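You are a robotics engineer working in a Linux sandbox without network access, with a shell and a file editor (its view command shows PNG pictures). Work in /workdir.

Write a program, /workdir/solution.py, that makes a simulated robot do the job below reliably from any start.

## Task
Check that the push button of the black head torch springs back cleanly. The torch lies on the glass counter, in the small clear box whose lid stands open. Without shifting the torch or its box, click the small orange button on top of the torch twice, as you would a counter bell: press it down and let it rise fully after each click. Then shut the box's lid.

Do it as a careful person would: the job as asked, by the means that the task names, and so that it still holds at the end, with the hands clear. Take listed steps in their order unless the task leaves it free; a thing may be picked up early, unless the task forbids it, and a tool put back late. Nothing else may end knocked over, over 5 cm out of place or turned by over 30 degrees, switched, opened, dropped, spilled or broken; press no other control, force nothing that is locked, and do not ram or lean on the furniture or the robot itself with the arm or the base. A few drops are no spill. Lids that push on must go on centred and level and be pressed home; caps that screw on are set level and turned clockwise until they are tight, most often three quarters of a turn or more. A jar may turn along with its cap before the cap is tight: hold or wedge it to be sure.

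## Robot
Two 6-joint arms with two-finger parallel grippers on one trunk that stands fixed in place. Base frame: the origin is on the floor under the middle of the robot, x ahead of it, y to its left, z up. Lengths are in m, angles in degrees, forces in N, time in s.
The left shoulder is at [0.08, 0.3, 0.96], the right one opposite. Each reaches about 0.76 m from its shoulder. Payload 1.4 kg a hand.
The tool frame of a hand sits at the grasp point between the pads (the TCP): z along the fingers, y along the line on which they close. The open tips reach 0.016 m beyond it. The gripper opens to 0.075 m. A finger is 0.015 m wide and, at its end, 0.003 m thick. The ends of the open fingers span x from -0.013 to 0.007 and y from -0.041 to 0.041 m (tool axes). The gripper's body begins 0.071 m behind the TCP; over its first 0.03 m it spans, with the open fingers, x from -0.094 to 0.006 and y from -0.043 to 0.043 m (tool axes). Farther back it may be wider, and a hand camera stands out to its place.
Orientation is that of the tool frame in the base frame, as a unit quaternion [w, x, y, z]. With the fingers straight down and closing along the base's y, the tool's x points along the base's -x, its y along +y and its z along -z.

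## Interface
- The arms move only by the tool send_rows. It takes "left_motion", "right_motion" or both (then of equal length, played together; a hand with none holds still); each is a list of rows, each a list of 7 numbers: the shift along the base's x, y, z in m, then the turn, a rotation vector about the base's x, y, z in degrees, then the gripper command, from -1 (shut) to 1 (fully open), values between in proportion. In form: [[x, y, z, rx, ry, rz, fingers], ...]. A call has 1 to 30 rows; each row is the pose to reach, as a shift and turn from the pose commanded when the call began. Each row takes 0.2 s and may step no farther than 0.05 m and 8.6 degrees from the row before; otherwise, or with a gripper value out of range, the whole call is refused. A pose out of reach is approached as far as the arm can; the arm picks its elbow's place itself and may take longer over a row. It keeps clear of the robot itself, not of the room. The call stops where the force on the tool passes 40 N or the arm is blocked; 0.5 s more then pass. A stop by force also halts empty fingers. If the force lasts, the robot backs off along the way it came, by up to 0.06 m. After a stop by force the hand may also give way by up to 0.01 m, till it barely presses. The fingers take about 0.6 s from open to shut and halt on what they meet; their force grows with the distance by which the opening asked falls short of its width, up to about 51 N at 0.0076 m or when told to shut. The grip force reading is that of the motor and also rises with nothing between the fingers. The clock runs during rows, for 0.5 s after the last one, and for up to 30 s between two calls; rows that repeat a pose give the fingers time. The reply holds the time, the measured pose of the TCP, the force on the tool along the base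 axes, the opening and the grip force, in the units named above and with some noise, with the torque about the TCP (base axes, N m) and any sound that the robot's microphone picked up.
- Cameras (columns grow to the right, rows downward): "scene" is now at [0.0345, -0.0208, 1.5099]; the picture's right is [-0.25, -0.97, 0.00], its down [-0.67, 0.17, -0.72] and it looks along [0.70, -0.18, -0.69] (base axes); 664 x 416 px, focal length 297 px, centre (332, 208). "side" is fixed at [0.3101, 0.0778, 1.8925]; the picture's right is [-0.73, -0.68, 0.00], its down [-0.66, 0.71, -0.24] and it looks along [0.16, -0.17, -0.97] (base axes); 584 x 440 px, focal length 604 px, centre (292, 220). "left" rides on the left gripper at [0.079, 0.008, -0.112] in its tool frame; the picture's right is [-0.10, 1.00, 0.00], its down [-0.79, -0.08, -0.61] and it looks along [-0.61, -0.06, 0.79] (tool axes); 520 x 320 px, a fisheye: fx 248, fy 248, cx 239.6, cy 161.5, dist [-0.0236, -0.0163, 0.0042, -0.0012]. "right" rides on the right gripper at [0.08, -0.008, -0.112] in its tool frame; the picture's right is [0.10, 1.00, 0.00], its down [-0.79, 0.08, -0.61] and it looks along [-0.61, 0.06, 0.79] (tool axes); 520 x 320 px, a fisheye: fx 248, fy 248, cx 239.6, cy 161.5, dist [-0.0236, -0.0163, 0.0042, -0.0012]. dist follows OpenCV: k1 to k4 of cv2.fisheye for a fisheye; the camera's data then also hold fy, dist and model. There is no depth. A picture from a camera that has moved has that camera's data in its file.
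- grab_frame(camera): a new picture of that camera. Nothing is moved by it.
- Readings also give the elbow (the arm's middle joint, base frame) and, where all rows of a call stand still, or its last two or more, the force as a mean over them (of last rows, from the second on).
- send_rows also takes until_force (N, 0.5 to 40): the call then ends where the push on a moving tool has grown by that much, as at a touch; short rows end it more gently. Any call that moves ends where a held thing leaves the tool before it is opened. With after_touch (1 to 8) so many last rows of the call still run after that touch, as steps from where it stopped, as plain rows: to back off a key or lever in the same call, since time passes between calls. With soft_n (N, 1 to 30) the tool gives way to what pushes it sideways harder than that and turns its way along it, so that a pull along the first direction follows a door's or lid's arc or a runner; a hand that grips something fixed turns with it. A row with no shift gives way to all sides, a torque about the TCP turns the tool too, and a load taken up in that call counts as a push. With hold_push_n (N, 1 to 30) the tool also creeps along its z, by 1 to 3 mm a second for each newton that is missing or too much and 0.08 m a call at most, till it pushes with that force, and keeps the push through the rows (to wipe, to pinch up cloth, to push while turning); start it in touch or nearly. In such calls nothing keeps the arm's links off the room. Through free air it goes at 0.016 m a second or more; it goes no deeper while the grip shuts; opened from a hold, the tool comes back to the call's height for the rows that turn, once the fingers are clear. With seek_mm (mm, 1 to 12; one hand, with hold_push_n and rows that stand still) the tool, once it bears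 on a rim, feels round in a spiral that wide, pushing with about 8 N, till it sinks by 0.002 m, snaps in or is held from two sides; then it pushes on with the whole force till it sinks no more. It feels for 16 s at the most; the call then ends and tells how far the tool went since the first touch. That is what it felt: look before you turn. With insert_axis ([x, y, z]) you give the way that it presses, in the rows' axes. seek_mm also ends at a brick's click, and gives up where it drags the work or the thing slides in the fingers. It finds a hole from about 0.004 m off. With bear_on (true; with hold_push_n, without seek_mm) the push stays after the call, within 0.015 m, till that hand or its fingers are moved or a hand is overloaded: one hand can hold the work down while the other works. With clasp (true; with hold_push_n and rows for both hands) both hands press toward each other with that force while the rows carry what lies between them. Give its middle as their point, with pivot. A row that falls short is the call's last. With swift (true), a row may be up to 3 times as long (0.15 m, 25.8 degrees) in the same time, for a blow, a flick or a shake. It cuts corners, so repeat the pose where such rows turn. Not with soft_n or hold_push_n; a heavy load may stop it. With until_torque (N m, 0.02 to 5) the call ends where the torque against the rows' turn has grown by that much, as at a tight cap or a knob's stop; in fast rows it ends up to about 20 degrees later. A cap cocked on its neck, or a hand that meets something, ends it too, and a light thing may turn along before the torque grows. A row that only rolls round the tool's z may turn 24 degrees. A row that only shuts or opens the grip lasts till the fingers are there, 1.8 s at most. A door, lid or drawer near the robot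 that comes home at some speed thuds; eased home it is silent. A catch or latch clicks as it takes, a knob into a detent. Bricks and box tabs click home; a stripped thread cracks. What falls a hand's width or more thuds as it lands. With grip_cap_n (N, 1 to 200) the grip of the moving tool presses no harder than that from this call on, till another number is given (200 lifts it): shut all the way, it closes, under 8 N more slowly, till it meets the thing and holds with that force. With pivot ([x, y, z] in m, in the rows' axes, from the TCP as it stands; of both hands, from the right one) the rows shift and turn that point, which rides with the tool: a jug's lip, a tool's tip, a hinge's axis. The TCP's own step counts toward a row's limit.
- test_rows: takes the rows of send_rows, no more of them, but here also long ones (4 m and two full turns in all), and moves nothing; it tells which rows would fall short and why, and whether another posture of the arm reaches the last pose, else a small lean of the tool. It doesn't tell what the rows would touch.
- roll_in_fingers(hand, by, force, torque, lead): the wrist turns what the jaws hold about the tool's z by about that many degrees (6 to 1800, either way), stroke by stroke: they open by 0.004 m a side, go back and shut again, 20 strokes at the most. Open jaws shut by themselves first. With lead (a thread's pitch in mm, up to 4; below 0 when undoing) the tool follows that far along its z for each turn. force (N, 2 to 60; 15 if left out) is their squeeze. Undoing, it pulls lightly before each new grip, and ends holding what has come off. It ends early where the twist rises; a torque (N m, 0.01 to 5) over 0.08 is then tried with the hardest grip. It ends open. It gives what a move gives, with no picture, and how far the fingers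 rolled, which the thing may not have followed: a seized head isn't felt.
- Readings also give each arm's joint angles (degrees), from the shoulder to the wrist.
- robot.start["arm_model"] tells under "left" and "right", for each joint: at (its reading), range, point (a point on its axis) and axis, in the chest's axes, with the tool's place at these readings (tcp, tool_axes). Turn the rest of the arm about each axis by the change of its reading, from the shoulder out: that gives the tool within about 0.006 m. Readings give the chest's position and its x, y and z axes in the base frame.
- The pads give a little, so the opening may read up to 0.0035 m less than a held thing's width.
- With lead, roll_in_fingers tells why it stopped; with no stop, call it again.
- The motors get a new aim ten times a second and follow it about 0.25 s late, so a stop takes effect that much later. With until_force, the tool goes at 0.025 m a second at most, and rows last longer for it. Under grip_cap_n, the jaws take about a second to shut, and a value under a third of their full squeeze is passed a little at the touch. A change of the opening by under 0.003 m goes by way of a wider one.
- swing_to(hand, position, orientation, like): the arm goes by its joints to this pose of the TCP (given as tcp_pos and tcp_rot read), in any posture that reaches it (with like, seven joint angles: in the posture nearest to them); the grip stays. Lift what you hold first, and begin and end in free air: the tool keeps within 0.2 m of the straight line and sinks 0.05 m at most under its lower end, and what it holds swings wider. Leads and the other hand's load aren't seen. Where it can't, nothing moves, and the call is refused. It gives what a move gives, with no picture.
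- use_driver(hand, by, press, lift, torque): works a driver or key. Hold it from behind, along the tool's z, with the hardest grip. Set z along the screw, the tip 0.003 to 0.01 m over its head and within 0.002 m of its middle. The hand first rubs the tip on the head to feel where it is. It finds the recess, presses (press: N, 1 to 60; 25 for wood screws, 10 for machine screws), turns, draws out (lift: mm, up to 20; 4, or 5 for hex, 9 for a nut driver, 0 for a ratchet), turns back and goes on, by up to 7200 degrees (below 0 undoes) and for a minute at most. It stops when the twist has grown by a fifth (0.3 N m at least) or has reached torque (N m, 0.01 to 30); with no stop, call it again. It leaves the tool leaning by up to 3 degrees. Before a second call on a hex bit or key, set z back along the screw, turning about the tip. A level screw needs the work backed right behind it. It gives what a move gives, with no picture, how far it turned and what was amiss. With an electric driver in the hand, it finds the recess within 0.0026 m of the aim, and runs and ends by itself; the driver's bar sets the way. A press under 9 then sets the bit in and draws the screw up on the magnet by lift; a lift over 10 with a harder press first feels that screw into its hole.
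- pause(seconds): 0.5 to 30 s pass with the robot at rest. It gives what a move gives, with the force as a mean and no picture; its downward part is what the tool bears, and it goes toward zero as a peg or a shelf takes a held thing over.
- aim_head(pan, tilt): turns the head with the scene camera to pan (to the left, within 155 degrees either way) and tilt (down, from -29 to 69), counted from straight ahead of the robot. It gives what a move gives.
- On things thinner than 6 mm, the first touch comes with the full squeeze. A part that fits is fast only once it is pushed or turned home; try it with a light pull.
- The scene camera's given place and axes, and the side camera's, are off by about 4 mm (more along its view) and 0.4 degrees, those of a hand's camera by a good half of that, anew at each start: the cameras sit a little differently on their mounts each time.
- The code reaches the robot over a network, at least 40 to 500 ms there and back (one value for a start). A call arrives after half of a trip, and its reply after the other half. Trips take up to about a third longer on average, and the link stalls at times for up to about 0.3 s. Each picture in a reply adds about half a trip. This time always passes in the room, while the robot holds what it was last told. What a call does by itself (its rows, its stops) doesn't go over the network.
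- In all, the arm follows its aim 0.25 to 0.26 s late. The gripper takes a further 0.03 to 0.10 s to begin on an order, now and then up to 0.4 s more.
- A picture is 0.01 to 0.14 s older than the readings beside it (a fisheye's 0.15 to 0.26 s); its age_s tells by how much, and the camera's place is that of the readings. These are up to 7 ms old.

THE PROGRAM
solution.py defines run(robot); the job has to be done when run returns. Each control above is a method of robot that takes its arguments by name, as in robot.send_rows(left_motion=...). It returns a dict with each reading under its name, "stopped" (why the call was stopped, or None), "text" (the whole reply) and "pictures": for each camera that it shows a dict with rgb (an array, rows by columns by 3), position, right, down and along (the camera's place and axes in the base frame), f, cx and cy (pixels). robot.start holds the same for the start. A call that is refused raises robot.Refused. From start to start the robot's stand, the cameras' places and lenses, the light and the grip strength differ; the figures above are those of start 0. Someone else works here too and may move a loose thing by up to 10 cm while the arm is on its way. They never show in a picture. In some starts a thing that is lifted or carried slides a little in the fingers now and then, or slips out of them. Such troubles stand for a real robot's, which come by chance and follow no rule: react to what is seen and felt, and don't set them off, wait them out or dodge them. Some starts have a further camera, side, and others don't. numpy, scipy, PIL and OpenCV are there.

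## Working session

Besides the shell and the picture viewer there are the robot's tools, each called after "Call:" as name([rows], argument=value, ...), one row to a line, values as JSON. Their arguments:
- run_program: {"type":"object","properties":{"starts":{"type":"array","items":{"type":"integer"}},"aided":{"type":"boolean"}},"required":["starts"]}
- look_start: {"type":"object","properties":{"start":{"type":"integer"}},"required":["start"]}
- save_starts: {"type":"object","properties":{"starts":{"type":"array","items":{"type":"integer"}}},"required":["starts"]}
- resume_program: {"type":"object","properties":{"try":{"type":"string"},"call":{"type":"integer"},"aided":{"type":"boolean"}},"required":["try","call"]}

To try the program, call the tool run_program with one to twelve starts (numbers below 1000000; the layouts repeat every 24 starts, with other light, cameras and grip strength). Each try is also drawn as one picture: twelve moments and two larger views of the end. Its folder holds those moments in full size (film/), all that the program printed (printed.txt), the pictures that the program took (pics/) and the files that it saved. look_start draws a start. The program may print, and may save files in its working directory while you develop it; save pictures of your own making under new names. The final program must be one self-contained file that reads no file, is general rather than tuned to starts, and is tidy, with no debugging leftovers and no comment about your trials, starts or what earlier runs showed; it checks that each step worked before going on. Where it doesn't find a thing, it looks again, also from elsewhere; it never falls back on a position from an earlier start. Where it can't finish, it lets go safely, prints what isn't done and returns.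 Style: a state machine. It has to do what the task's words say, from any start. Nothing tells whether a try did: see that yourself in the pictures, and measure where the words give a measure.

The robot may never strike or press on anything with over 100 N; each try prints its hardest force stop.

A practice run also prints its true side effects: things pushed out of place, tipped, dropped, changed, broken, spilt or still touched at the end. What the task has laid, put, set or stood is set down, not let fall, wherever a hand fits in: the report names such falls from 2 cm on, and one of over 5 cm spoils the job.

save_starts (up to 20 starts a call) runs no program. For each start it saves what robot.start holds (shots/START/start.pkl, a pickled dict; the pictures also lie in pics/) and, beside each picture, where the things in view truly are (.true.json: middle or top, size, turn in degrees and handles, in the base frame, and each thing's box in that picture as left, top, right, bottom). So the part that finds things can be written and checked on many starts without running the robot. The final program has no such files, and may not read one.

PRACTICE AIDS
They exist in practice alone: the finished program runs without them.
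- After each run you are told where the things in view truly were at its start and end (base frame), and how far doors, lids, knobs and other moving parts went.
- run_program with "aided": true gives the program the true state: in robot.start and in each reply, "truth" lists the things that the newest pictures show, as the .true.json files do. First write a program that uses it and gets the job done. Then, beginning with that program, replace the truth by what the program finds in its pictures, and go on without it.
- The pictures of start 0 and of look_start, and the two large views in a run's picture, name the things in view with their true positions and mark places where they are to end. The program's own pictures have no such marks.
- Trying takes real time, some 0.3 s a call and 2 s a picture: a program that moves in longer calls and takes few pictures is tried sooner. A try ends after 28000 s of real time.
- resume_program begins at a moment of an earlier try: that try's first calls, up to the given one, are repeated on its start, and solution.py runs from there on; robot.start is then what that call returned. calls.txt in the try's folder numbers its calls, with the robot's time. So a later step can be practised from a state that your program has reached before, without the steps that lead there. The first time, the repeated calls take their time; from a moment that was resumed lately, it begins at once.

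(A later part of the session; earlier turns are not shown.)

View /workdir/v/scene.png

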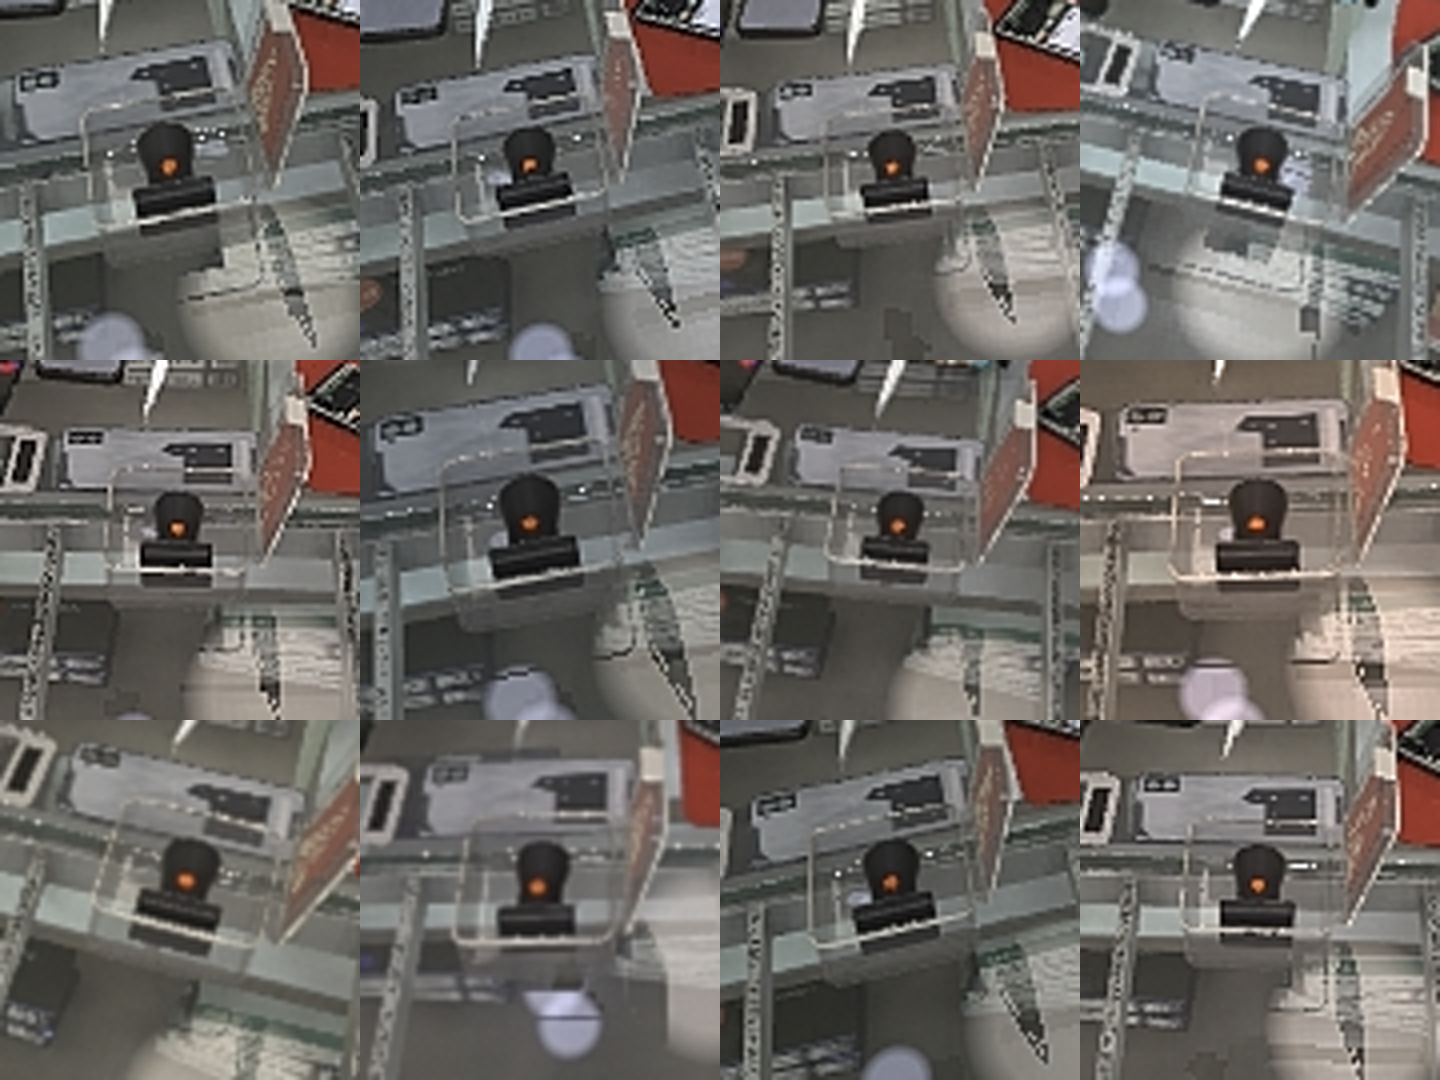

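View /workdir/v/side.png

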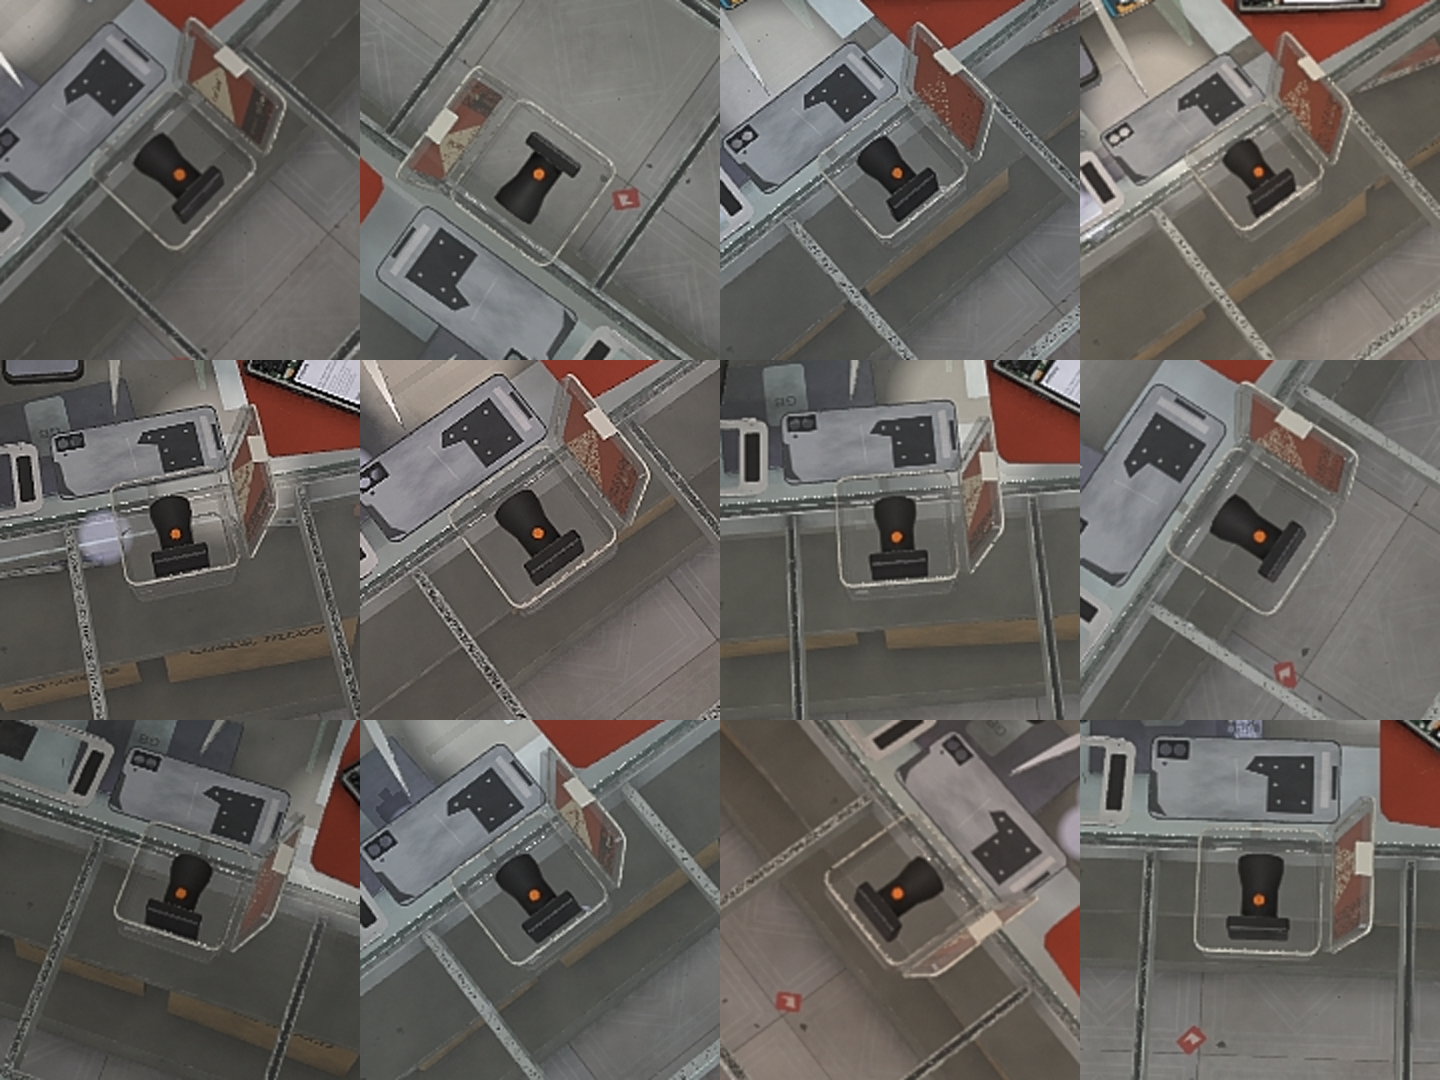

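View /workdir/v/a.png

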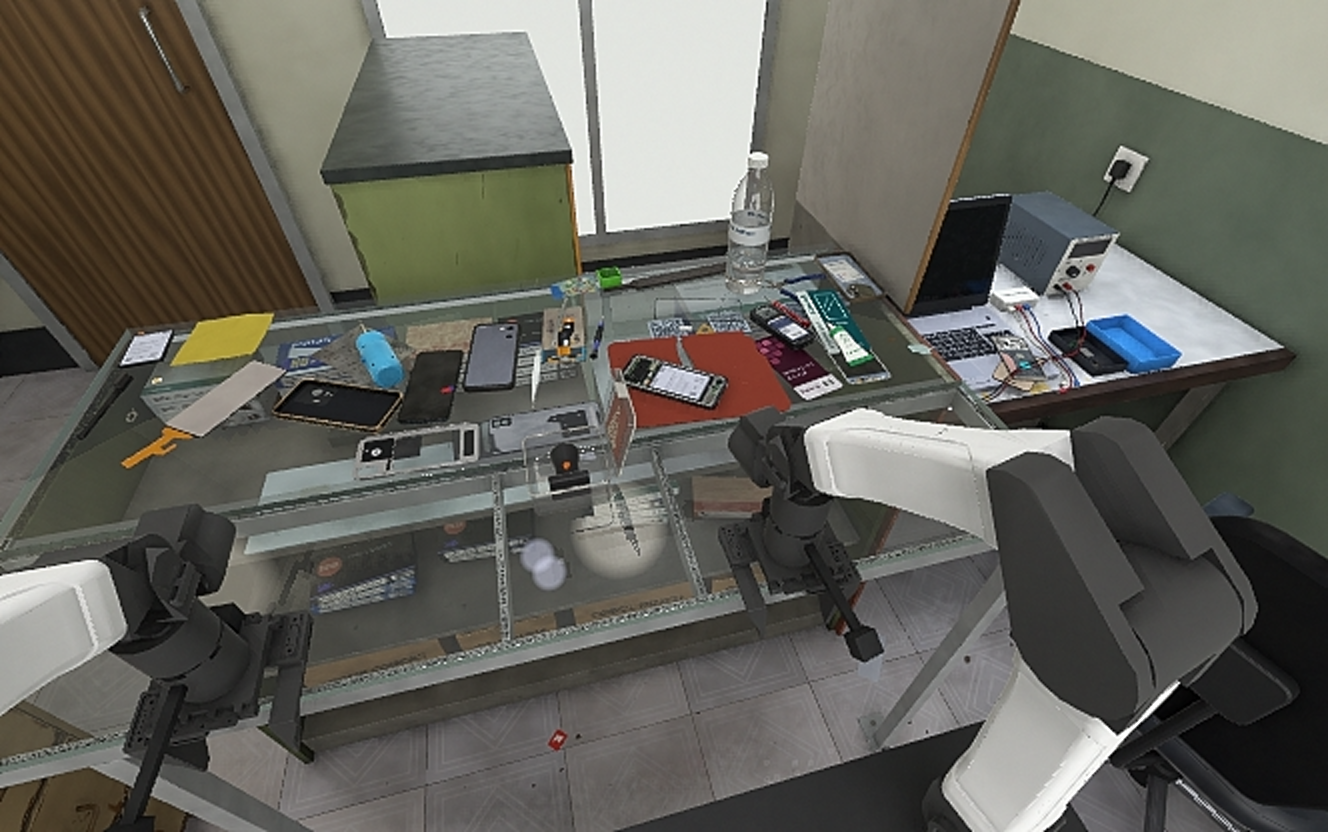

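```bash
cd /workdir; cat > lib_dev.py <<'E'
import numpy as np, pickle, cv2, math
from scipy.spatial.transform import Rotation as Rot
np.set_printoptions(precision=4,suppress=True,linewidth=160)
DOWN=np.array([[-1.,0,0],[0,1,0],[0,0,-1]])
def quatR(q): return Rot.from_quat([q[1],q[2],q[3],q[0]]).as_matrix()
class Dev:
    def __init__(s,robot):
        s.r=robot; s.last=robot.start; s.log=[('start',{},robot.start)]; s.grip={'left':1.,'right':1.}
    def call(s,name,**k):
        o=getattr(s.r,name)(**k); s.log.append((name,k,o))
        if 'left_tcp_pos' in o: s.last=o
        return o
    def pos(s,h): return np.array(s.last[h+'_tcp_pos'])
    def R(s,h): return quatR(s.last[h+'_tcp_rot'])
    def show(s,h,tag=''):
        o=s.last
        print(tag,'t=%.1f'%o['clock'],s.pos(h),'rv',np.round(Rot.from_matrix(s.R(h)@DOWN.T).as_rotvec(degrees=True),2),'F',o[h+'_contact_force'],'w',o[h+'_grip_width'],'stop',o['stopped'],'J',o[h+'_joint angles'], {k:v for k,v in o.items() if 'sound' in k or 'heard' in k})
    def rel(s,h,d,rv=(0,0,0),step=0.03,hold=0,**k):
        d=np.array(d,float);rv=np.array(rv,float)
        n=max(1,int(math.ceil(max(np.linalg.norm(d)/step,np.linalg.norm(rv)/6))))
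        rows=[[*map(float,d*(i+1)/n),*map(float,rv*(i+1)/n),s.grip[h]] for i in range(n)]
        rows+=[rows[-1]]*hold
        return s.call('send_rows',**{h+'_motion':rows},**k)
    def to(s,h,p,R=None,**k):
        rv=(0,0,0) if R is None else Rot.from_matrix(R@s.R(h).T).as_rotvec(degrees=True)
        return s.rel(h,np.array(p)-s.pos(h),rv,**k)
    def save(s): pickle.dump(s.log,open('log.pkl','wb'))
E
cat > exp1.py <<'E'
def run(robot):
    d=Dev(robot)
    t={x['name']:x for x in robot.start['truth']} if isinstance(robot.start['truth'],list) else None
    print(robot.start['truth'])
    c=np.array(t['head torch']['centre'])
    h='left'
    d.show(h)
    d.grip[h]=-1
    o=d.to(h,[d.pos(h)[0]-0.0,d.pos(h)[1],1.12]); d.show(h,'up')
    print(o['text']); print(o.keys(), o['pictures'].keys())
    d.to(h,[c[0]-0.004,c[1],1.12],DOWN); d.show(h,'over')
    for cam in ('left','scene','side'): o=d.call('grab_frame',camera=cam)
    print(o['text']); print(o.keys())
    for z in (1.06,1.02,0.99,0.975):
        d.to(h,[c[0]-0.004,c[1],z],DOWN,hold=2); d.show(h,'z%.3f'%z)
        for cam in ('left','scene','side'): o=d.call('grab_frame',camera=cam)
    print(o['truth'])
    d.rel(h,[0,0,0.1]); d.show(h)
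    d.save()
E
cat lib_dev.py exp1.py > solution.py
```

```text
(no output)
```

Call:
run_program(starts=[0], aided=true)

```text
start 0: the program ran to its end; ended at 10 s after 22 calls; force stops 0; side effects: none; picture: runs/003_start0/film.png
truly, at the start (base frame, m): torch box lid middle [0.545, -0.099, 0.993], turned to 105.0 degrees (shut 0.0, open 105.0); head torch middle [0.544, -0.03, 0.923], turned -90.0 degrees; clear torch box middle [0.545, -0.03, 0.923], turned -90.0 degrees; silver middle frame middle [0.646, 0.162, 0.903], turned -2.0 degrees; phone battery middle [0.692, -0.221, 0.907], turned -36.0 degrees; white foam sheet middle [0.685, -0.245, 0.766], turned -90.0 degrees; opened phone middle [0.699, -0.211, 0.908], turned -36.0 degrees; red work mat top [0.713, -0.323, 0.903], turned -90.0 degrees; grey back cover middle [0.651, -0.013, 0.901], turned -179.0 degrees; plum 6.5 inch screen guard middle [0.7, -0.414, 0.9], turned -77.0 degrees; white foam sheet middle [0.712, 0.21, 0.766], turned -90.0 degrees
truly, at the end (base frame, m): torch box lid middle [0.545, -0.099, 0.993], turned to 105.0 degrees (shut 0.0, open 105.0); silver middle frame middle [0.646, 0.162, 0.903], turned -2.0 degrees; head torch middle [0.544, -0.03, 0.923], turned -90.0 degrees; clear torch box middle [0.545, -0.03, 0.923], turned -90.0 degrees; grey back cover middle [0.651, -0.013, 0.901], turned -179.0 degrees; phone battery middle [0.692, -0.221, 0.907], turned -36.0 degrees; white foam sheet middle [0.685, -0.245, 0.766], turned -90.0 degrees; opened phone middle [0.699, -0.211, 0.908], turned -36.0 degrees; red peel tab middle [0.757, 0.122, 0.909], turned -161.0 degrees; red work mat top [0.713, -0.323, 0.903], turned -90.0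 degrees; gold-edged phone case middle [0.765, 0.276, 0.905], turned -25.0 degrees; white foam sheet middle [0.712, 0.21, 0.766], turned -90.0 degrees; black phone middle [0.779, 0.146, 0.904], turned -99.0 degrees; plum 6.5 inch screen guard middle [0.7, -0.414, 0.9], turned -77.0 degrees
truly, parts that move: torch box lid turns from 0 (shut) to 105 (open) degrees: 105 at the start, 105 to 105 on the way, 105 at the end
.990 t=7.4 [0.354  0.2271 1.0241] rv [ 0.11 -0.23 -0.11] F [2.1, -0.2, 0.7] w 0.0001 stop None J [12.2, 17.2, 0.0, 74.6, 88.0, 90.2, 12.2] {}
z0.975 t=9.0 [0.3683 0.2049 1.0179] rv [ 0.   -0.46 -0.34] F [-3.8, 1.7, -2.8] w 0.0001 stop None J [15.2, 21.5, 0.0, 70.1, 88.0, 90.1, 14.9] {}
[{'name': 'torch box lid', 'centre': [0.545, -0.099, 0.993], 'handles': [[0.545, -0.107, 1.044]], 'moves': 'turns', 'axis': [1.0, 0.0, 0.0], 'pivot': [0.545, -0.079, 0.946], 'now': 105.0, 'shut_open': [0.0, 105.0]}, {'name': 'head torch', 'centre': [0.544, -0.03, 0.923], 'size': [0.05, 0.063, 0.038], 'yaw': -90.0, 'tilt': 1, 'foot_top_z': [0.903, 0.942]}, {'name': 'silver middle frame', 'centre': [0.646, 0.162, 0.903], 'size': [0.077, 0.161, 0.006], 'yaw': -2.0, 'tilt': 0, 'foot_top_z': [0.9, 0.905]}, {'name': 'clear torch box', 'centre': [0.545, -0.03, 0.923], 'size': [0.098, 0.1, 0.046], 'yaw': -90.0, 'tilt': 0, 'foot_top_z': [0.9, 0.946]}, {'name': 'grey back cover', 'centre': [0.651, -0.013, 0.901], 'size': [0.074, 0.161, 0.003], 'yaw': -179.0, 'tilt': 180, 'foot_top_z': [0.899, 0.903]}, {'name': 'phone battery', 'centre': [0.692, -0.221, 0.907], 'size': [0.062, 0.088, 0.004], 'yaw': -36.0, 'tilt': 0, 'foot_top_z': [0.904, 0.909]}, {'name': 'white foam sheet', 'centre': [0.685, -0.245, 0.766], 'size': [0.44, 0.1, 0.003], 'yaw': -90.0, 'tilt': 0, 'foot_top_z': [0.765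, 0.768]}, {'name': 'opened phone', 'centre': [0.699, -0.211, 0.908], 'size': [0.074, 0.161, 0.012], 'yaw': -36.0, 'tilt': 0, 'foot_top_z': [0.902, 0.915]}, {'name': 'red work mat', 'top': [0.713, -0.323, 0.903], 'size': [0.09, 0.14], 'yaw': -90.0}, {'name': 'red peel tab', 'centre': [0.757, 0.122, 0.909], 'size': [0.009, 0.017, 0.0], 'yaw': -161.0, 'tilt': 0, 'foot_top_z': [0.909, 0.909]}, {'name': 'gold-edged phone case', 'centre': [0.765, 0.276, 0.905], 'size': [0.078, 0.166, 0.01], 'yaw': -25.0, 'tilt': 0, 'foot_top_z': [0.9, 0.909]}, {'name': 'white foam sheet', 'centre': [0.712, 0.21, 0.766], 'size': [0.45, 0.155, 0.003], 'yaw': -90.0, 'tilt': 0, 'foot_top_z': [0.765, 0.768]}, {'name': 'black phone', 'centre': [0.779, 0.146, 0.904], 'size': [0.073, 0.161, 0.009], 'yaw': -99.0, 'tilt': 0, 'foot_top_z': [0.9, 0.909]}, {'name': 'plum 6.5 inch screen guard', 'centre': [0.7, -0.414, 0.9], 'size': [0.073, 0.16, 0.001], 'yaw': -77.0, 'tilt': 0, 'foot_top_z': [0.9, 0.901]}]
 t=10.4 [0.3699 0.2045 1.0195] rv [-0.11 -0.8  -0.34] F [-4.3, 0.8, -2.7] w 0.0001 stop None J [15.2, 21.6, 0.0, 69.6, 88.0, 90.1, 14.9] {}
```

```bash
cd /workdir; ls runs/003_start0 runs/003_start0/pics | head -80; cut -c1-400 runs/003_start0/printed.txt; cat runs/003_start0/calls.txt | cut -c1-200
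```

```text
runs/003_start0:
calls.txt
film
film.png
log.pkl
pics
printed.txt
solution.py

runs/003_start0/pics:
000_left.json
000_left.png
000_right.json
000_right.png
000_scene.json
000_scene.png
000_side.json
000_side.png
003_left.json
003_left.png
004_scene.json
004_scene.png
005_side.json
005_side.png
007_left.json
007_left.png
008_scene.json
008_scene.png
009_side.json
009_side.png
011_left.json
011_left.png
012_scene.json
012_scene.png
013_side.json
013_side.png
015_left.json
015_left.png
016_scene.json
016_scene.png
017_side.json
017_side.png
019_left.json
019_left.png
020_scene.json
020_scene.png
021_side.json
021_side.png
[{'name': 'torch box lid', 'centre': [0.545, -0.099, 0.993], 'handles': [[0.545, -0.107, 1.044]], 'moves': 'turns', 'axis': [1.0, 0.0, 0.0], 'pivot': [0.545, -0.079, 0.946], 'now': 105.0, 'shut_open': [0.0, 105.0]}, {'name': 'head torch', 'centre': [0.544, -0.03, 0.923], 'size': [0.05, 0.063, 0.038], 'yaw': -90.0, 'tilt': 1, 'foot_top_z': [0.903, 0.942]}, {'name': 'clear torch box', 'centre': [0.5
 t=0.0 [0.3023 0.3025 0.8925] rv [ 0.46  0.8  -0.11] F [1.2, -0.7, 0.4] w 0.0752 stop None J [-0.2, 7.4, 0.0, 117.2, 56.2, 90.4, -0.3] {}
up t=1.6 [0.3037 0.3034 1.031 ] rv [0.46 0.23 0.  ] F [-3.3, 0.8, -3.3] w 0.0001 stop None J [-0.4, 4.6, 0.0, 88.2, 87.4, 90.5, -0.4] {}
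clock: 1.6
left_tcp_pos: [0.3037, 0.3034, 1.031]
left_tcp_rot: [-0.002, 0.0, 1.0, 0.004]
left_contact_force: [-3.3, 0.8, -3.3]
left_moment: [-0.04, -0.07, -0.03]
left_grip_width: 0.0001
left_grip_force: 39.7
left_joint angles: [-0.4, 4.6, 0.0, 88.2, 87.4, 90.5, -0.4]
left_elbow: [0.1014, 0.3006, 1.2225]
left hand out of reach, approached as far as the arm can: row 5 (row 5: joint 4 at its end (1 is at the shoulder); short by 0.004 m and 0.0 degrees)
right_tcp_pos: [0.2996, -0.2432, 0.8843]
right_tcp_rot: [0.001, 0.0, 1.0, 0.006]
right_contact_force: [0.5, -0.3, -1.4]
right_moment: [-0.02, 0.03, 0.04]
right_grip_width: 0.0749
right_grip_force: 0.0
right_joint angles: [10.9, 7.7, 0.0, 118.7, 53.4, 89.3, 10.9]
right_elbow: [0.1152, -0.2881, 1.2237]
left joints allow a turn about the tool's z of: [110.0, -110.0]
chest position: [-0.0001, 0.0, 0.9601]
chest axes: [[1.0, 0.0, 0.0], [0.0, 1.0, 0.0], [0.0, 0.0, 1.0]]
head pan, tilt: [-14.5, 43.8]
dict_keys(['stopped', 'text', 'clock', 'left_tcp_pos', 'left_tcp_rot', 'left_contact_force', 'left_moment', 'left_grip_width', 'left_grip_force', 'left_joint angles', 'left_elbow', 'left hand out of reach, approached as far as the arm can', 'right_tcp_pos', 'right_tcp_rot', 'right_contact_force', 'right_moment', 'right_grip_width', 'right_grip_force', 'right_joint angles', 'right_elbow', "left joi
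over t=2.6 [0.3089 0.2978 1.0312] rv [0.46 0.23 0.  ] F [-1.8, 0.7, -1.3] w 0.0001 stop None J [0.7, 5.7, 0.0, 86.9, 87.5, 90.4, 0.7] {}
taken
dict_keys(['stopped', 'text', 'taken', 'truth', 'pictures'])
z1.060 t=4.2 [0.3228 0.2746 1.0298] rv [ 0.34  0.23 -0.34] F [-3.4, 0.8, -2.4] w 0.0001 stop None J [5.0, 9.1, 0.0, 83.4, 87.8, 90.4, 4.7] {}
z1.020 t=5.8 [0.3368 0.2499 1.028 ] rv [ 0.34  0.   -0.34] F [-3.6, 0.8, -3.0] w 0.0001 stop None J [9.0, 12.6, 0.0, 79.6, 87.8, 90.3, 8.7] {}
z0.990 t=7.4 [0.354  0.2271 1.0241] rv [ 0.11 -0.23 -0.11] F [2.1, -0.2, 0.7] w 0.0001 stop None J [12.2, 17.2, 0.0, 74.6, 88.0, 90.2, 12.2] {}
z0.975 t=9.0 [0.3683 0.2049 1.0179] rv [ 0.   -0.46 -0.34] F [-3.8, 1.7, -2.8] w 0.0001 stop None J [15.2, 21.5, 0.0, 70.1, 88.0, 90.1, 14.9] {}
[{'name': 'torch box lid', 'centre': [0.545, -0.099, 0.993], 'handles': [[0.545, -0.107, 1.044]], 'moves': 'turns', 'axis': [1.0, 0.0, 0.0], 'pivot': [0.545, -0.079, 0.946], 'now': 105.0, 'shut_open': [0.0, 105.0]}, {'name': 'head torch', 'centre': [0.544, -0.03, 0.923], 'size': [0.05, 0.063, 0.038], 'yaw': -90.0, 'tilt': 1, 'foot_top_z': [0.903, 0.942]}, {'name': 'silver middle frame', 'centre': 
 t=10.4 [0.3699 0.2045 1.0195] rv [-0.11 -0.8  -0.34] F [-4.3, 0.8, -2.7] w 0.0001 stop None J [15.2, 21.6, 0.0, 69.6, 88.0, 90.1, 14.9] {}
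1 1.6 s send_rows
2 2.6 s send_rows
3 2.7 s grab_frame
4 2.9 s grab_frame
5 3.0 s grab_frame
6 4.2 s send_rows
7 4.3 s grab_frame
8 4.5 s grab_frame
9 4.7 s grab_frame
10 5.8 s send_rows
11 5.9 s grab_frame
12 6.1 s grab_frame
13 6.3 s grab_frame
14 7.4 s send_rows
15 7.5 s grab_frame
16 7.7 s grab_frame
17 7.9 s grab_frame
18 9.0 s send_rows
19 9.1 s grab_frame
20 9.3 s grab_frame
21 9.5 s grab_frame
22 10.4 s send_rows
```

View /workdir/runs/003_start0/film.png

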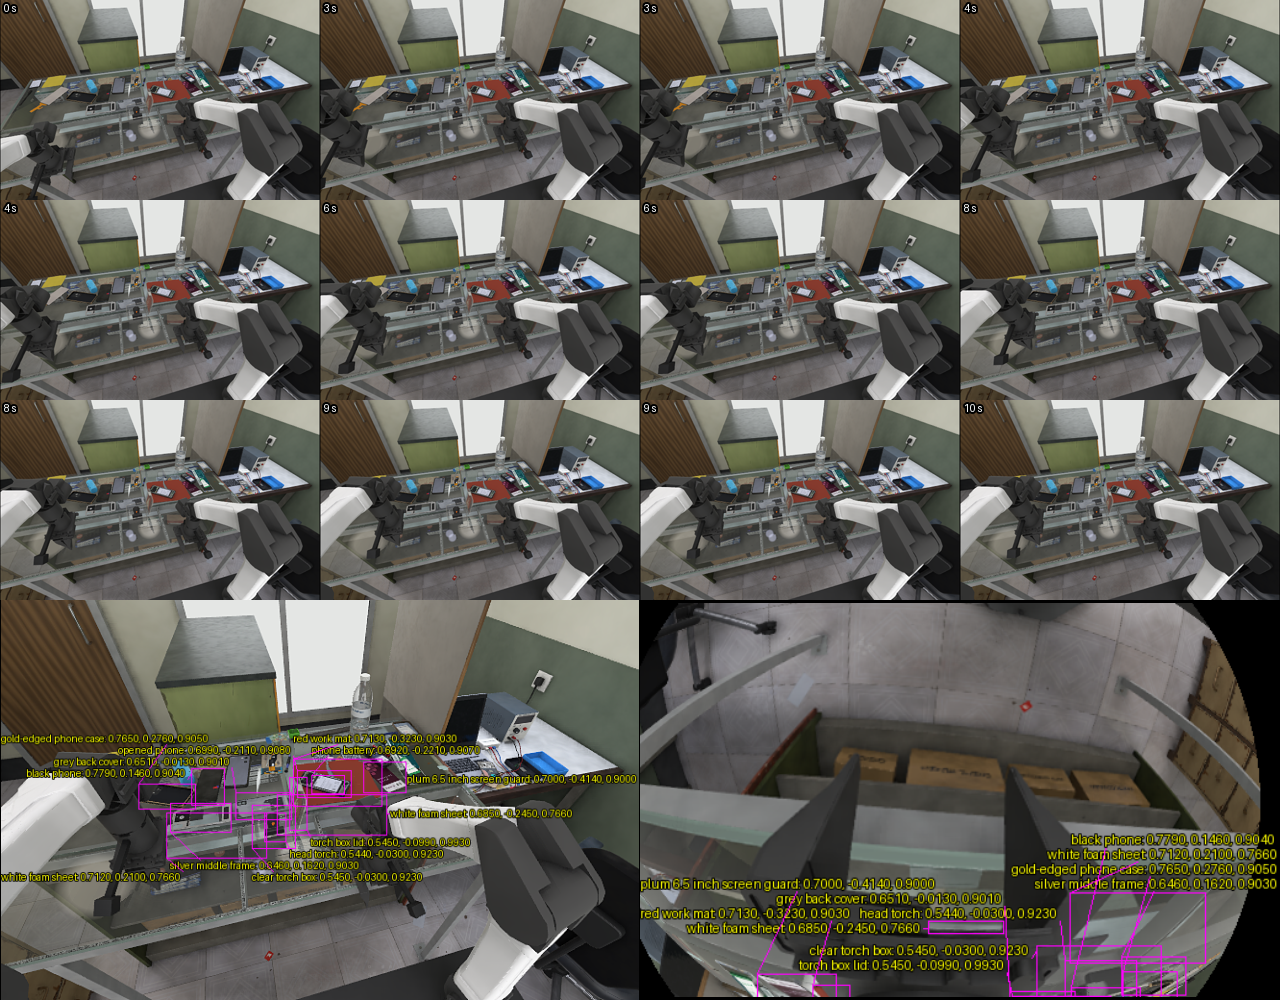

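```bash
cd /workdir; cat > kin.py <<'E'
import numpy as np, pickle
from scipy.spatial.transform import Rotation as Rot
from scipy.optimize import least_squares
np.set_printoptions(precision=4,suppress=True,linewidth=160)
DOWN=np.array([[-1.,0,0],[0,1,0],[0,0,-1]])
class Kin:
    def __init__(s,start,h):
        m=start['arm_model'][h]; s.m=m
        s.at=np.array(m['at']); s.rng=np.array(m['range']); s.pt=np.array(m['point']); s.ax=np.array(m['axis'])
        s.tcp=np.array(m['tcp']); s.T=np.array(m['tool_axes']).T; s.c=np.array(start['chest position'])
        s.idx=[i for i in range(7) if np.linalg.norm(s.ax[i])>.5]
    def fk(s,q,pts=False):
        R=np.eye(3);t=np.zeros(3);P=[];A=[]
        for i in s.idx:
            P.append(R@s.pt[i]+t+s.c);A.append(R@s.ax[i]/np.linalg.norm(s.ax[i]))
            Ri=Rot.from_rotvec(s.ax[i]/np.linalg.norm(s.ax[i])*np.radians(q[i]-s.at[i])).as_matrix()
            t=t+R@(s.pt[i]-Ri@s.pt[i]); R=R@Ri
        if pts: return R@s.tcp+t+s.c,R@s.T,np.array(P),np.array(A)
        return R@s.tcp+t+s.c,R@s.T
    def ik(s,p,R,q0=None):
        q=(s.at if q0 is None else q0).copy()
        for it in range(60):
            a,b,P,A=s.fk(q,True)
            e=np.r_[p-a,Rot.from_matrix(R@b.T).as_rotvec()*.2]
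            if np.linalg.norm(e)<1e-5: break
            J=np.vstack([np.cross(A,a-P).T,A.T*.2])
            dq=J.T@np.linalg.solve(J@J.T+1e-5*np.eye(6),e)
            dq*=min(1,.3/np.abs(dq).max())
            q[s.idx]+=np.degrees(dq)
        return q,np.linalg.norm(e)
def ori(yaw,pitch,roll=0):
    # pitch>0: fingers lean forward (away from the robot) along heading yaw
    return (Rot.from_euler('z',yaw,degrees=True)*Rot.from_euler('y',-pitch,degrees=True)*Rot.from_euler('x',roll,degrees=True)).as_matrix()@DOWN
if __name__=='__main__':
    st=pickle.load(open('shots/0/start.pkl','rb'))
    log=pickle.load(open('runs/003_start0/log.pkl','rb'))
    k=Kin(st,'left')
    for n,a,o in log:
        if 'left_tcp_pos' in o: print(k.fk(np.array(o['left_joint angles']))[0]-o['left_tcp_pos'])
    for h,sg in(('left',1),('right',-1)):
      k=Kin(st,h)
      for x,y in ((.495,.07),(.495,-.03),(.545,-.03),(.595,.02),(.68,-.05)):
        az=np.degrees(np.arctan2(y-.3*sg,x-.06))
        for z in (.958,1.0,1.05,1.1):
          s=''
          for pitch in (0,10,20,30,45):
            q,e=k.ik(np.array([x,y,z]),ori(az,pitch))
            s+=' p%d: j2=%4.0f j4=%4.0f j5=%4.0f%s|'%(pitch,q[1],q[3],q[4],'!' if e>1e-3 else ' ')
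          print(h,x,y,z,'az%.0f'%az,s)
E
python3 kin.py
```

```text
[ 0.     -0.0003  0.    ]
[0.0002 0.     0.0001]
[ 0.0003 -0.0003  0.0003]
[-0.0001 -0.0001  0.0002]
[-0.      0.0004  0.    ]
[-0.0001  0.0004  0.0001]
[-0.     -0.0001  0.0004]
[ 0.     -0.0002  0.0001]
left 0.495 0.07 0.958 az-28  p0: j2=  64 j4=  14 j5=  98!| p10: j2=  62 j4=  15 j5=  92!| p20: j2=  44 j4=  48 j5=  67 | p30: j2=  31 j4=  72 j5=  47 | p45: j2=  19 j4=  96 j5=  20 |
left 0.495 0.07 1.0 az-28  p0: j2=  60 j4=  14 j5= 101!| p10: j2=  58 j4=  14 j5=  95!| p20: j2=  52 j4=  23 j5=  85 | p30: j2=  33 j4=  60 j5=  57 | p45: j2=  18 j4=  88 j5=  29 |
left 0.495 0.07 1.05 az-28  p0: j2=  55 j4=  14 j5= 103!| p10: j2=  54 j4=  14 j5=  98!| p20: j2=  52 j4=  14 j5=  92!| p30: j2=  39 j4=  38 j5=  73 | p45: j2=  19 j4=  76 j5=  41 |
left 0.495 0.07 1.1 az-28  p0: j2=  51 j4=  14 j5= 106!| p10: j2=  49 j4=  14 j5= 100!| p20: j2=  47 j4=  14 j5=  94!| p30: j2=  46 j4=  14 j5=  88!| p45: j2=  22 j4=  59 j5=  54 |
left 0.495 -0.03 0.958 az-37  p0: j2=  65 j4=  18 j5=  96!| p10: j2=  62 j4=  20 j5=  87!| p20: j2=  60 j4=  22 j5=  78!| p30: j2=  48 j4=  43 j5=  58 | p45: j2=  31 j4=  79 j5=  25 |
left 0.495 -0.03 1.0 az-37  p0: j2=  62 j4=  17 j5=  99!| p10: j2=  59 j4=  18 j5=  91!| p20: j2=  57 j4=  20 j5=  83!| p30: j2=  58 j4=  15 j5=  77!| p45: j2=  31 j4=  70 j5=  34 |
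left 0.495 -0.03 1.05 az-37  p0: j2=  58 j4=  15 j5= 102!| p10: j2=  56 j4=  16 j5=  96!| p20: j2=  53 j4=  18 j5=  87!| p30: j2=  51 j4=  20 j5=  79!| p45: j2=  33 j4=  54 j5=  47 |
left 0.495 -0.03 1.1 az-37  p0: j2=  53 j4=  14 j5= 100!| p10: j2=  52 j4=  14 j5=  97!| p20: j2=  50 j4=  16 j5=  92!| p30: j2=  48 j4=  18 j5=  83!| p45: j2=  47 j4=  18 j5=  70 |
left 0.545 -0.03 0.958 az-34  p0: j2=  67 j4=  15 j5=  94!| p10: j2=  65 j4=  17 j5=  86!| p20: j2=  63 j4=  19 j5=  77!| p30: j2=  62 j4=  20 j5=  68!| p45: j2=  42 j4=  62 j5=  32 |
left 0.545 -0.03 1.0 az-34  p0: j2=  63 j4=  14 j5=  91!| p10: j2=  62 j4=  15 j5=  89!| p20: j2=  60 j4=  17 j5=  81!| p30: j2=  58 j4=  19 j5=  72!| p45: j2=  43 j4=  50 j5=  42 |
left 0.545 -0.03 1.05 az-34  p0: j2=  59 j4=  14 j5=  93!| p10: j2=  57 j4=  14 j5=  87!| p20: j2=  57 j4=  15 j5=  85!| p30: j2=  55 j4=  17 j5=  77!| p45: j2=  57 j4=  11 j5=  67!|
left 0.545 -0.03 1.1 az-34  p0: j2=  55 j4=  14 j5=  96!| p10: j2=  53 j4=  14 j5=  89!| p20: j2=  52 j4=  14 j5=  83!| p30: j2=  52 j4=  15 j5=  80!| p45: j2=  50 j4=  18 j5=  67!|
left 0.595 0.02 0.958 az-28  p0: j2=  67 j4=  14 j5=  86!| p10: j2=  66 j4=  14 j5=  80!| p20: j2=  66 j4=  14 j5=  74!| p30: j2=  65 j4=  15 j5=  69!| p45: j2=  47 j4=  52 j5=  36 |
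left 0.595 0.02 1.0 az-28  p0: j2=  63 j4=  14 j5=  89!| p10: j2=  62 j4=  14 j5=  83!| p20: j2=  62 j4=  14 j5=  76!| p30: j2=  61 j4=  14 j5=  70!| p45: j2=  50 j4=  37 j5=  48 |
left 0.595 0.02 1.05 az-28  p0: j2=  59 j4=  14 j5=  92!| p10: j2=  58 j4=  14 j5=  85!| p20: j2=  57 j4=  14 j5=  79!| p30: j2=  57 j4=  14 j5=  73!| p45: j2=  56 j4=  15 j5=  63!|
left 0.595 0.02 1.1 az-28  p0: j2=  55 j4=  14 j5=  94!| p10: j2=  54 j4=  14 j5=  87!| p20: j2=  53 j4=  14 j5=  81!| p30: j2=  53 j4=  14 j5=  75!| p45: j2=  52 j4=  14 j5=  65!|
left 0.68 -0.05 0.958 az-29  p0: j2=  70 j4=  14 j5=  76!| p10: j2=  69 j4=  14 j5=  69!| p20: j2=  69 j4=  14 j5=  62!| p30: j2=  70 j4=  14 j5=  55!| p45: j2=  69 j4=  16 j5=  48!|
left 0.68 -0.05 1.0 az-29  p0: j2=  66 j4=  14 j5=  79!| p10: j2=  66 j4=  14 j5=  72!| p20: j2=  66 j4=  14 j5=  65!| p30: j2=  66 j4=  14 j5=  58!| p45: j2=  67 j4=  14 j5=  48!|
left 0.68 -0.05 1.05 az-29  p0: j2=  63 j4=  14 j5=  82!| p10: j2=  62 j4=  14 j5=  74!| p20: j2=  62 j4=  14 j5=  67!| p30: j2=  62 j4=  14 j5=  60!| p45: j2=  63 j4=  14 j5=  49!|
left 0.68 -0.05 1.1 az-29  p0: j2=  59 j4=  14 j5=  84!| p10: j2=  58 j4=  14 j5=  77!| p20: j2=  58 j4=  14 j5=  69!| p30: j2=  58 j4=  14 j5=  62!| p45: j2=  59 j4=  14 j5=  51!|
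right 0.495 0.07 0.958 az40  p0: j2=  67 j4=  16 j5=  95!| p10: j2=  65 j4=  16 j5=  87!| p20: j2=  63 j4=  17 j5=  79!| p30: j2=  58 j4=  27 j5=  65!| p45: j2=  37 j4=  69 j5=  29 |
right 0.495 0.07 1.0 az40  p0: j2=  63 j4=  16 j5=  98!| p10: j2=  61 j4=  16 j5=  90!| p20: j2=  60 j4=  16 j5=  83!| p30: j2=  58 j4=  17 j5=  74!| p45: j2=  38 j4=  58 j5=  39 |
right 0.495 0.07 1.05 az40  p0: j2=  59 j4=  16 j5= 102!| p10: j2=  57 j4=  16 j5=  94!| p20: j2=  56 j4=  16 j5=  86!| p30: j2=  55 j4=  16 j5=  78!| p45: j2=  43 j4=  38 j5=  54 |
right 0.495 0.07 1.1 az40  p0: j2=  56 j4=  16 j5= 105!| p10: j2=  54 j4=  16 j5=  98!| p20: j2=  52 j4=  16 j5=  90!| p30: j2=  51 j4=  16 j5=  82!| p45: j2=  49 j4=  16 j5=  69!|
right 0.495 -0.03 0.958 az32  p0: j2=  65 j4=  16 j5=  98!| p10: j2=  63 j4=  16 j5=  91!| p20: j2=  54 j4=  31 j5=  75 | p30: j2=  37 j4=  63 j5=  50 | p45: j2=  23 j4=  90 j5=  21 |
right 0.495 -0.03 1.0 az32  p0: j2=  61 j4=  16 j5= 101!| p10: j2=  59 j4=  16 j5=  94!| p20: j2=  57 j4=  16 j5=  87!| p30: j2=  39 j4=  50 j5=  61 | p45: j2=  23 j4=  82 j5=  31 |
right 0.495 -0.03 1.05 az32  p0: j2=  57 j4=  16 j5= 105!| p10: j2=  55 j4=  16 j5=  98!| p20: j2=  53 j4=  16 j5=  91!| p30: j2=  46 j4=  26 j5=  78!| p45: j2=  24 j4=  69 j5=  42 |
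right 0.495 -0.03 1.1 az32  p0: j2=  53 j4=  16 j5= 108!| p10: j2=  51 j4=  16 j5= 101!| p20: j2=  49 j4=  16 j5=  94!| p30: j2=  47 j4=  16 j5=  87!| p45: j2=  28 j4=  50 j5=  57 |
right 0.545 -0.03 0.958 az29  p0: j2=  66 j4=  16 j5=  95!| p10: j2=  65 j4=  16 j5=  88!| p20: j2=  63 j4=  16 j5=  80!| p30: j2=  53 j4=  35 j5=  62 | p45: j2=  33 j4=  75 j5=  26 |
right 0.545 -0.03 1.0 az29  p0: j2=  63 j4=  16 j5=  99!| p10: j2=  61 j4=  16 j5=  91!| p20: j2=  59 j4=  16 j5=  84!| p30: j2=  58 j4=  16 j5=  76!| p45: j2=  33 j4=  66 j5=  36 |
right 0.545 -0.03 1.05 az29  p0: j2=  59 j4=  16 j5= 102!| p10: j2=  57 j4=  16 j5=  95!| p20: j2=  55 j4=  16 j5=  87!| p30: j2=  54 j4=  16 j5=  80!| p45: j2=  36 j4=  49 j5=  49 |
right 0.545 -0.03 1.1 az29  p0: j2=  55 j4=  16 j5= 106!| p10: j2=  53 j4=  16 j5=  98!| p20: j2=  51 j4=  16 j5=  91!| p30: j2=  50 j4=  16 j5=  83!| p45: j2=  48 j4=  16 j5=  71!|
right 0.595 0.02 0.958 az31  p0: j2=  68 j4=  16 j5=  92!| p10: j2=  67 j4=  16 j5=  84!| p20: j2=  66 j4=  16 j5=  76!| p30: j2=  66 j4=  16 j5=  67!| p45: j2=  55 j4=  37 j5=  42 |
right 0.595 0.02 1.0 az31  p0: j2=  65 j4=  16 j5=  95!| p10: j2=  63 j4=  16 j5=  88!| p20: j2=  62 j4=  16 j5=  79!| p30: j2=  62 j4=  16 j5=  71!| p45: j2=  62 j4=  16 j5=  58!|
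right 0.595 0.02 1.05 az31  p0: j2=  61 j4=  16 j5=  99!| p10: j2=  59 j4=  16 j5=  91!| p20: j2=  58 j4=  16 j5=  83!| p30: j2=  57 j4=  16 j5=  74!| p45: j2=  57 j4=  16 j5=  62!|
right 0.595 0.02 1.1 az31  p0: j2=  58 j4=  16 j5= 102!| p10: j2=  56 j4=  16 j5=  95!| p20: j2=  54 j4=  16 j5=  87!| p30: j2=  53 j4=  16 j5=  78!| p45: j2=  53 j4=  16 j5=  65!|
right 0.68 -0.05 0.958 az22  p0: j2=  69 j4=  16 j5=  90!| p10: j2=  68 j4=  16 j5=  82!| p20: j2=  67 j4=  16 j5=  74!| p30: j2=  67 j4=  16 j5=  65!| p45: j2=  68 j4=  16 j5=  51!|
right 0.68 -0.05 1.0 az22  p0: j2=  66 j4=  16 j5=  93!| p10: j2=  65 j4=  16 j5=  86!| p20: j2=  64 j4=  16 j5=  77!| p30: j2=  64 j4=  16 j5=  68!| p45: j2=  64 j4=  16 j5=  54!|
right 0.68 -0.05 1.05 az22  p0: j2=  63 j4=  16 j5=  97!| p10: j2=  61 j4=  16 j5=  89!| p20: j2=  60 j4=  16 j5=  81!| p30: j2=  59 j4=  16 j5=  72!| p45: j2=  60 j4=  16 j5=  58!|
right 0.68 -0.05 1.1 az22  p0: j2=  59 j4=  16 j5= 100!| p10: j2=  58 j4=  16 j5=  93!| p20: j2=  56 j4=  16 j5=  85!| p30: j2=  56 j4=  16 j5=  76!| p45: j2=  55 j4=  16 j5=  62!|
```

```bash
cd /workdir; cat > reach.py <<'E'
from kin import *
st=pickle.load(open('shots/0/start.pkl','rb'))
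def ori2(yaw,pitch,spin): return ori(yaw,pitch)@Rot.from_euler('z',spin,degrees=True).as_matrix()
for h,sg in(('left',1),('right',-1)):
  k=Kin(st,h)
  for x,y in ((.495,.07),(.495,-.03),(.545,-.03),(.545,.02),(.595,.02),(.595,-.08)):
    az=np.degrees(np.arctan2(y-.3*sg,x-.06))
    s=''
    for spin in (0,45,70,90,105,-90):
        best=None
        for pitch in range(0,70,3):
            R=ori2(az,pitch,spin)
            q,e=k.ik(np.array([x,y,.945])-R[:,2]*.016,R)
            if e<1e-3 and q[3]>40 and q[4]<80: best=(pitch,q);break
        s+=' s%d: '%spin+('p%2d j4=%3.0f j5=%3.0f j6=%3.0f j7=%4.0f|'%(best[0],*best[1][3:]) if best else '--|')
    print(h,x,y,'az%.0f'%az,s)
E
python3 reach.py
```

```text
left 0.495 0.07 az-28  s0: p18 j4= 45 j5= 72 j6= 90 j7=  -0| s45: p15 j4= 44 j5= 75 j6= 91 j7= -41| s70: p12 j4= 45 j5= 77 j6= 91 j7= -65| s90: p 9 j4= 47 j5= 79 j6= 91 j7= -85| s105: p 9 j4= 54 j5= 76 j6= 91 j7=-100| s-90: p 9 j4= 47 j5= 79 j6= 89 j7=  85|
left 0.495 -0.03 az-37  s0: p30 j4= 49 j5= 56 j6= 90 j7=  -0| s45: p27 j4= 48 j5= 59 j6= 92 j7= -42| s70: p24 j4= 49 j5= 62 j6= 92 j7= -66| s90: p21 j4= 50 j5= 64 j6= 92 j7= -85| s105: p18 j4= 49 j5= 68 j6= 92 j7=-100| s-90: p21 j4= 50 j5= 64 j6= 88 j7=  85|
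left 0.545 -0.03 az-34  s0: p36 j4= 41 j5= 52 j6= 90 j7=  -0| s45: p36 j4= 51 j5= 47 j6= 92 j7= -42| s70: p30 j4= 41 j5= 58 j6= 92 j7= -66| s90: p27 j4= 42 j5= 60 j6= 92 j7= -86| s105: p24 j4= 41 j5= 64 j6= 92 j7=-101| s-90: p27 j4= 43 j5= 60 j6= 88 j7=  86|
left 0.545 0.02 az-30  s0: p33 j4= 50 j5= 52 j6= 90 j7=  -0| s45: p30 j4= 48 j5= 55 j6= 92 j7= -42| s70: p27 j4= 50 j5= 58 j6= 92 j7= -66| s90: p24 j4= 51 j5= 60 j6= 92 j7= -85| s105: p21 j4= 49 j5= 64 j6= 92 j7=-100| s-90: p24 j4= 51 j5= 60 j6= 88 j7=  85|
left 0.595 0.02 az-28  s0: p42 j4= 51 j5= 40 j6= 90 j7=  -0| s45: p39 j4= 49 j5= 44 j6= 92 j7= -42| s70: p36 j4= 50 j5= 46 j6= 93 j7= -66| s90: p30 j4= 40 j5= 57 j6= 92 j7= -86| s105: p30 j4= 50 j5= 52 j6= 92 j7=-101| s-90: p30 j4= 40 j5= 57 j6= 88 j7=  86|
left 0.595 -0.08 az-35  s0: p51 j4= 44 j5= 31 j6= 90 j7=  -0| s45: p48 j4= 42 j5= 35 j6= 92 j7= -43| s70: p45 j4= 43 j5= 37 j6= 93 j7= -67| s90: p42 j4= 44 j5= 40 j6= 93 j7= -87| s105: p39 j4= 42 j5= 43 j6= 93 j7=-101| s-90: p42 j4= 44 j5= 40 j6= 87 j7=  87|
right 0.495 0.07 az40  s0: p33 j4= 41 j5= 56 j6= 90 j7=  -0| s45: p33 j4= 51 j5= 51 j6= 88 j7=  42| s70: p27 j4= 42 j5= 61 j6= 88 j7=  66| s90: p24 j4= 43 j5= 63 j6= 88 j7=  85| s105: p21 j4= 41 j5= 67 j6= 88 j7= 100| s-90: p24 j4= 43 j5= 63 j6= 92 j7= -85|
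right 0.495 -0.03 az32  s0: p21 j4= 40 j5= 70 j6= 90 j7=  -0| s45: p21 j4= 50 j5= 65 j6= 89 j7=  41| s70: p15 j4= 41 j5= 75 j6= 89 j7=  65| s90: p12 j4= 43 j5= 78 j6= 89 j7=  85| s105: p12 j4= 51 j5= 74 j6= 89 j7= 100| s-90: p12 j4= 43 j5= 78 j6= 91 j7= -85|
right 0.545 -0.03 az29  s0: p30 j4= 42 j5= 59 j6= 90 j7=  -0| s45: p27 j4= 41 j5= 62 j6= 88 j7=  42| s70: p24 j4= 43 j5= 64 j6= 88 j7=  66| s90: p21 j4= 44 j5= 67 j6= 88 j7=  85| s105: p18 j4= 42 j5= 71 j6= 88 j7= 100| s-90: p21 j4= 44 j5= 67 j6= 92 j7= -85|
right 0.545 0.02 az33  s0: p36 j4= 45 j5= 50 j6= 90 j7=  -0| s45: p33 j4= 44 j5= 54 j6= 88 j7=  42| s70: p30 j4= 46 j5= 56 j6= 88 j7=  66| s90: p27 j4= 47 j5= 58 j6= 88 j7=  85| s105: p24 j4= 45 j5= 62 j6= 88 j7= 101| s-90: p27 j4= 47 j5= 58 j6= 92 j7= -86|
right 0.595 0.02 az31  s0: p45 j4= 47 j5= 38 j6= 90 j7=  -0| s45: p42 j4= 46 j5= 41 j6= 88 j7=  42| s70: p39 j4= 47 j5= 44 j6= 87 j7=  66| s90: p36 j4= 48 j5= 46 j6= 87 j7=  86| s105: p33 j4= 46 j5= 50 j6= 87 j7= 101| s-90: p36 j4= 48 j5= 46 j6= 93 j7= -86|
right 0.595 -0.08 az22  s0: p36 j4= 47 j5= 49 j6= 90 j7=  -0| s45: p33 j4= 46 j5= 53 j6= 88 j7=  42| s70: p30 j4= 47 j5= 55 j6= 88 j7=  66| s90: p27 j4= 48 j5= 57 j6= 88 j7=  85| s105: p24 j4= 47 j5= 61 j6= 88 j7= 100| s-90: p27 j4= 48 j5= 57 j6= 92 j7= -85|
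```

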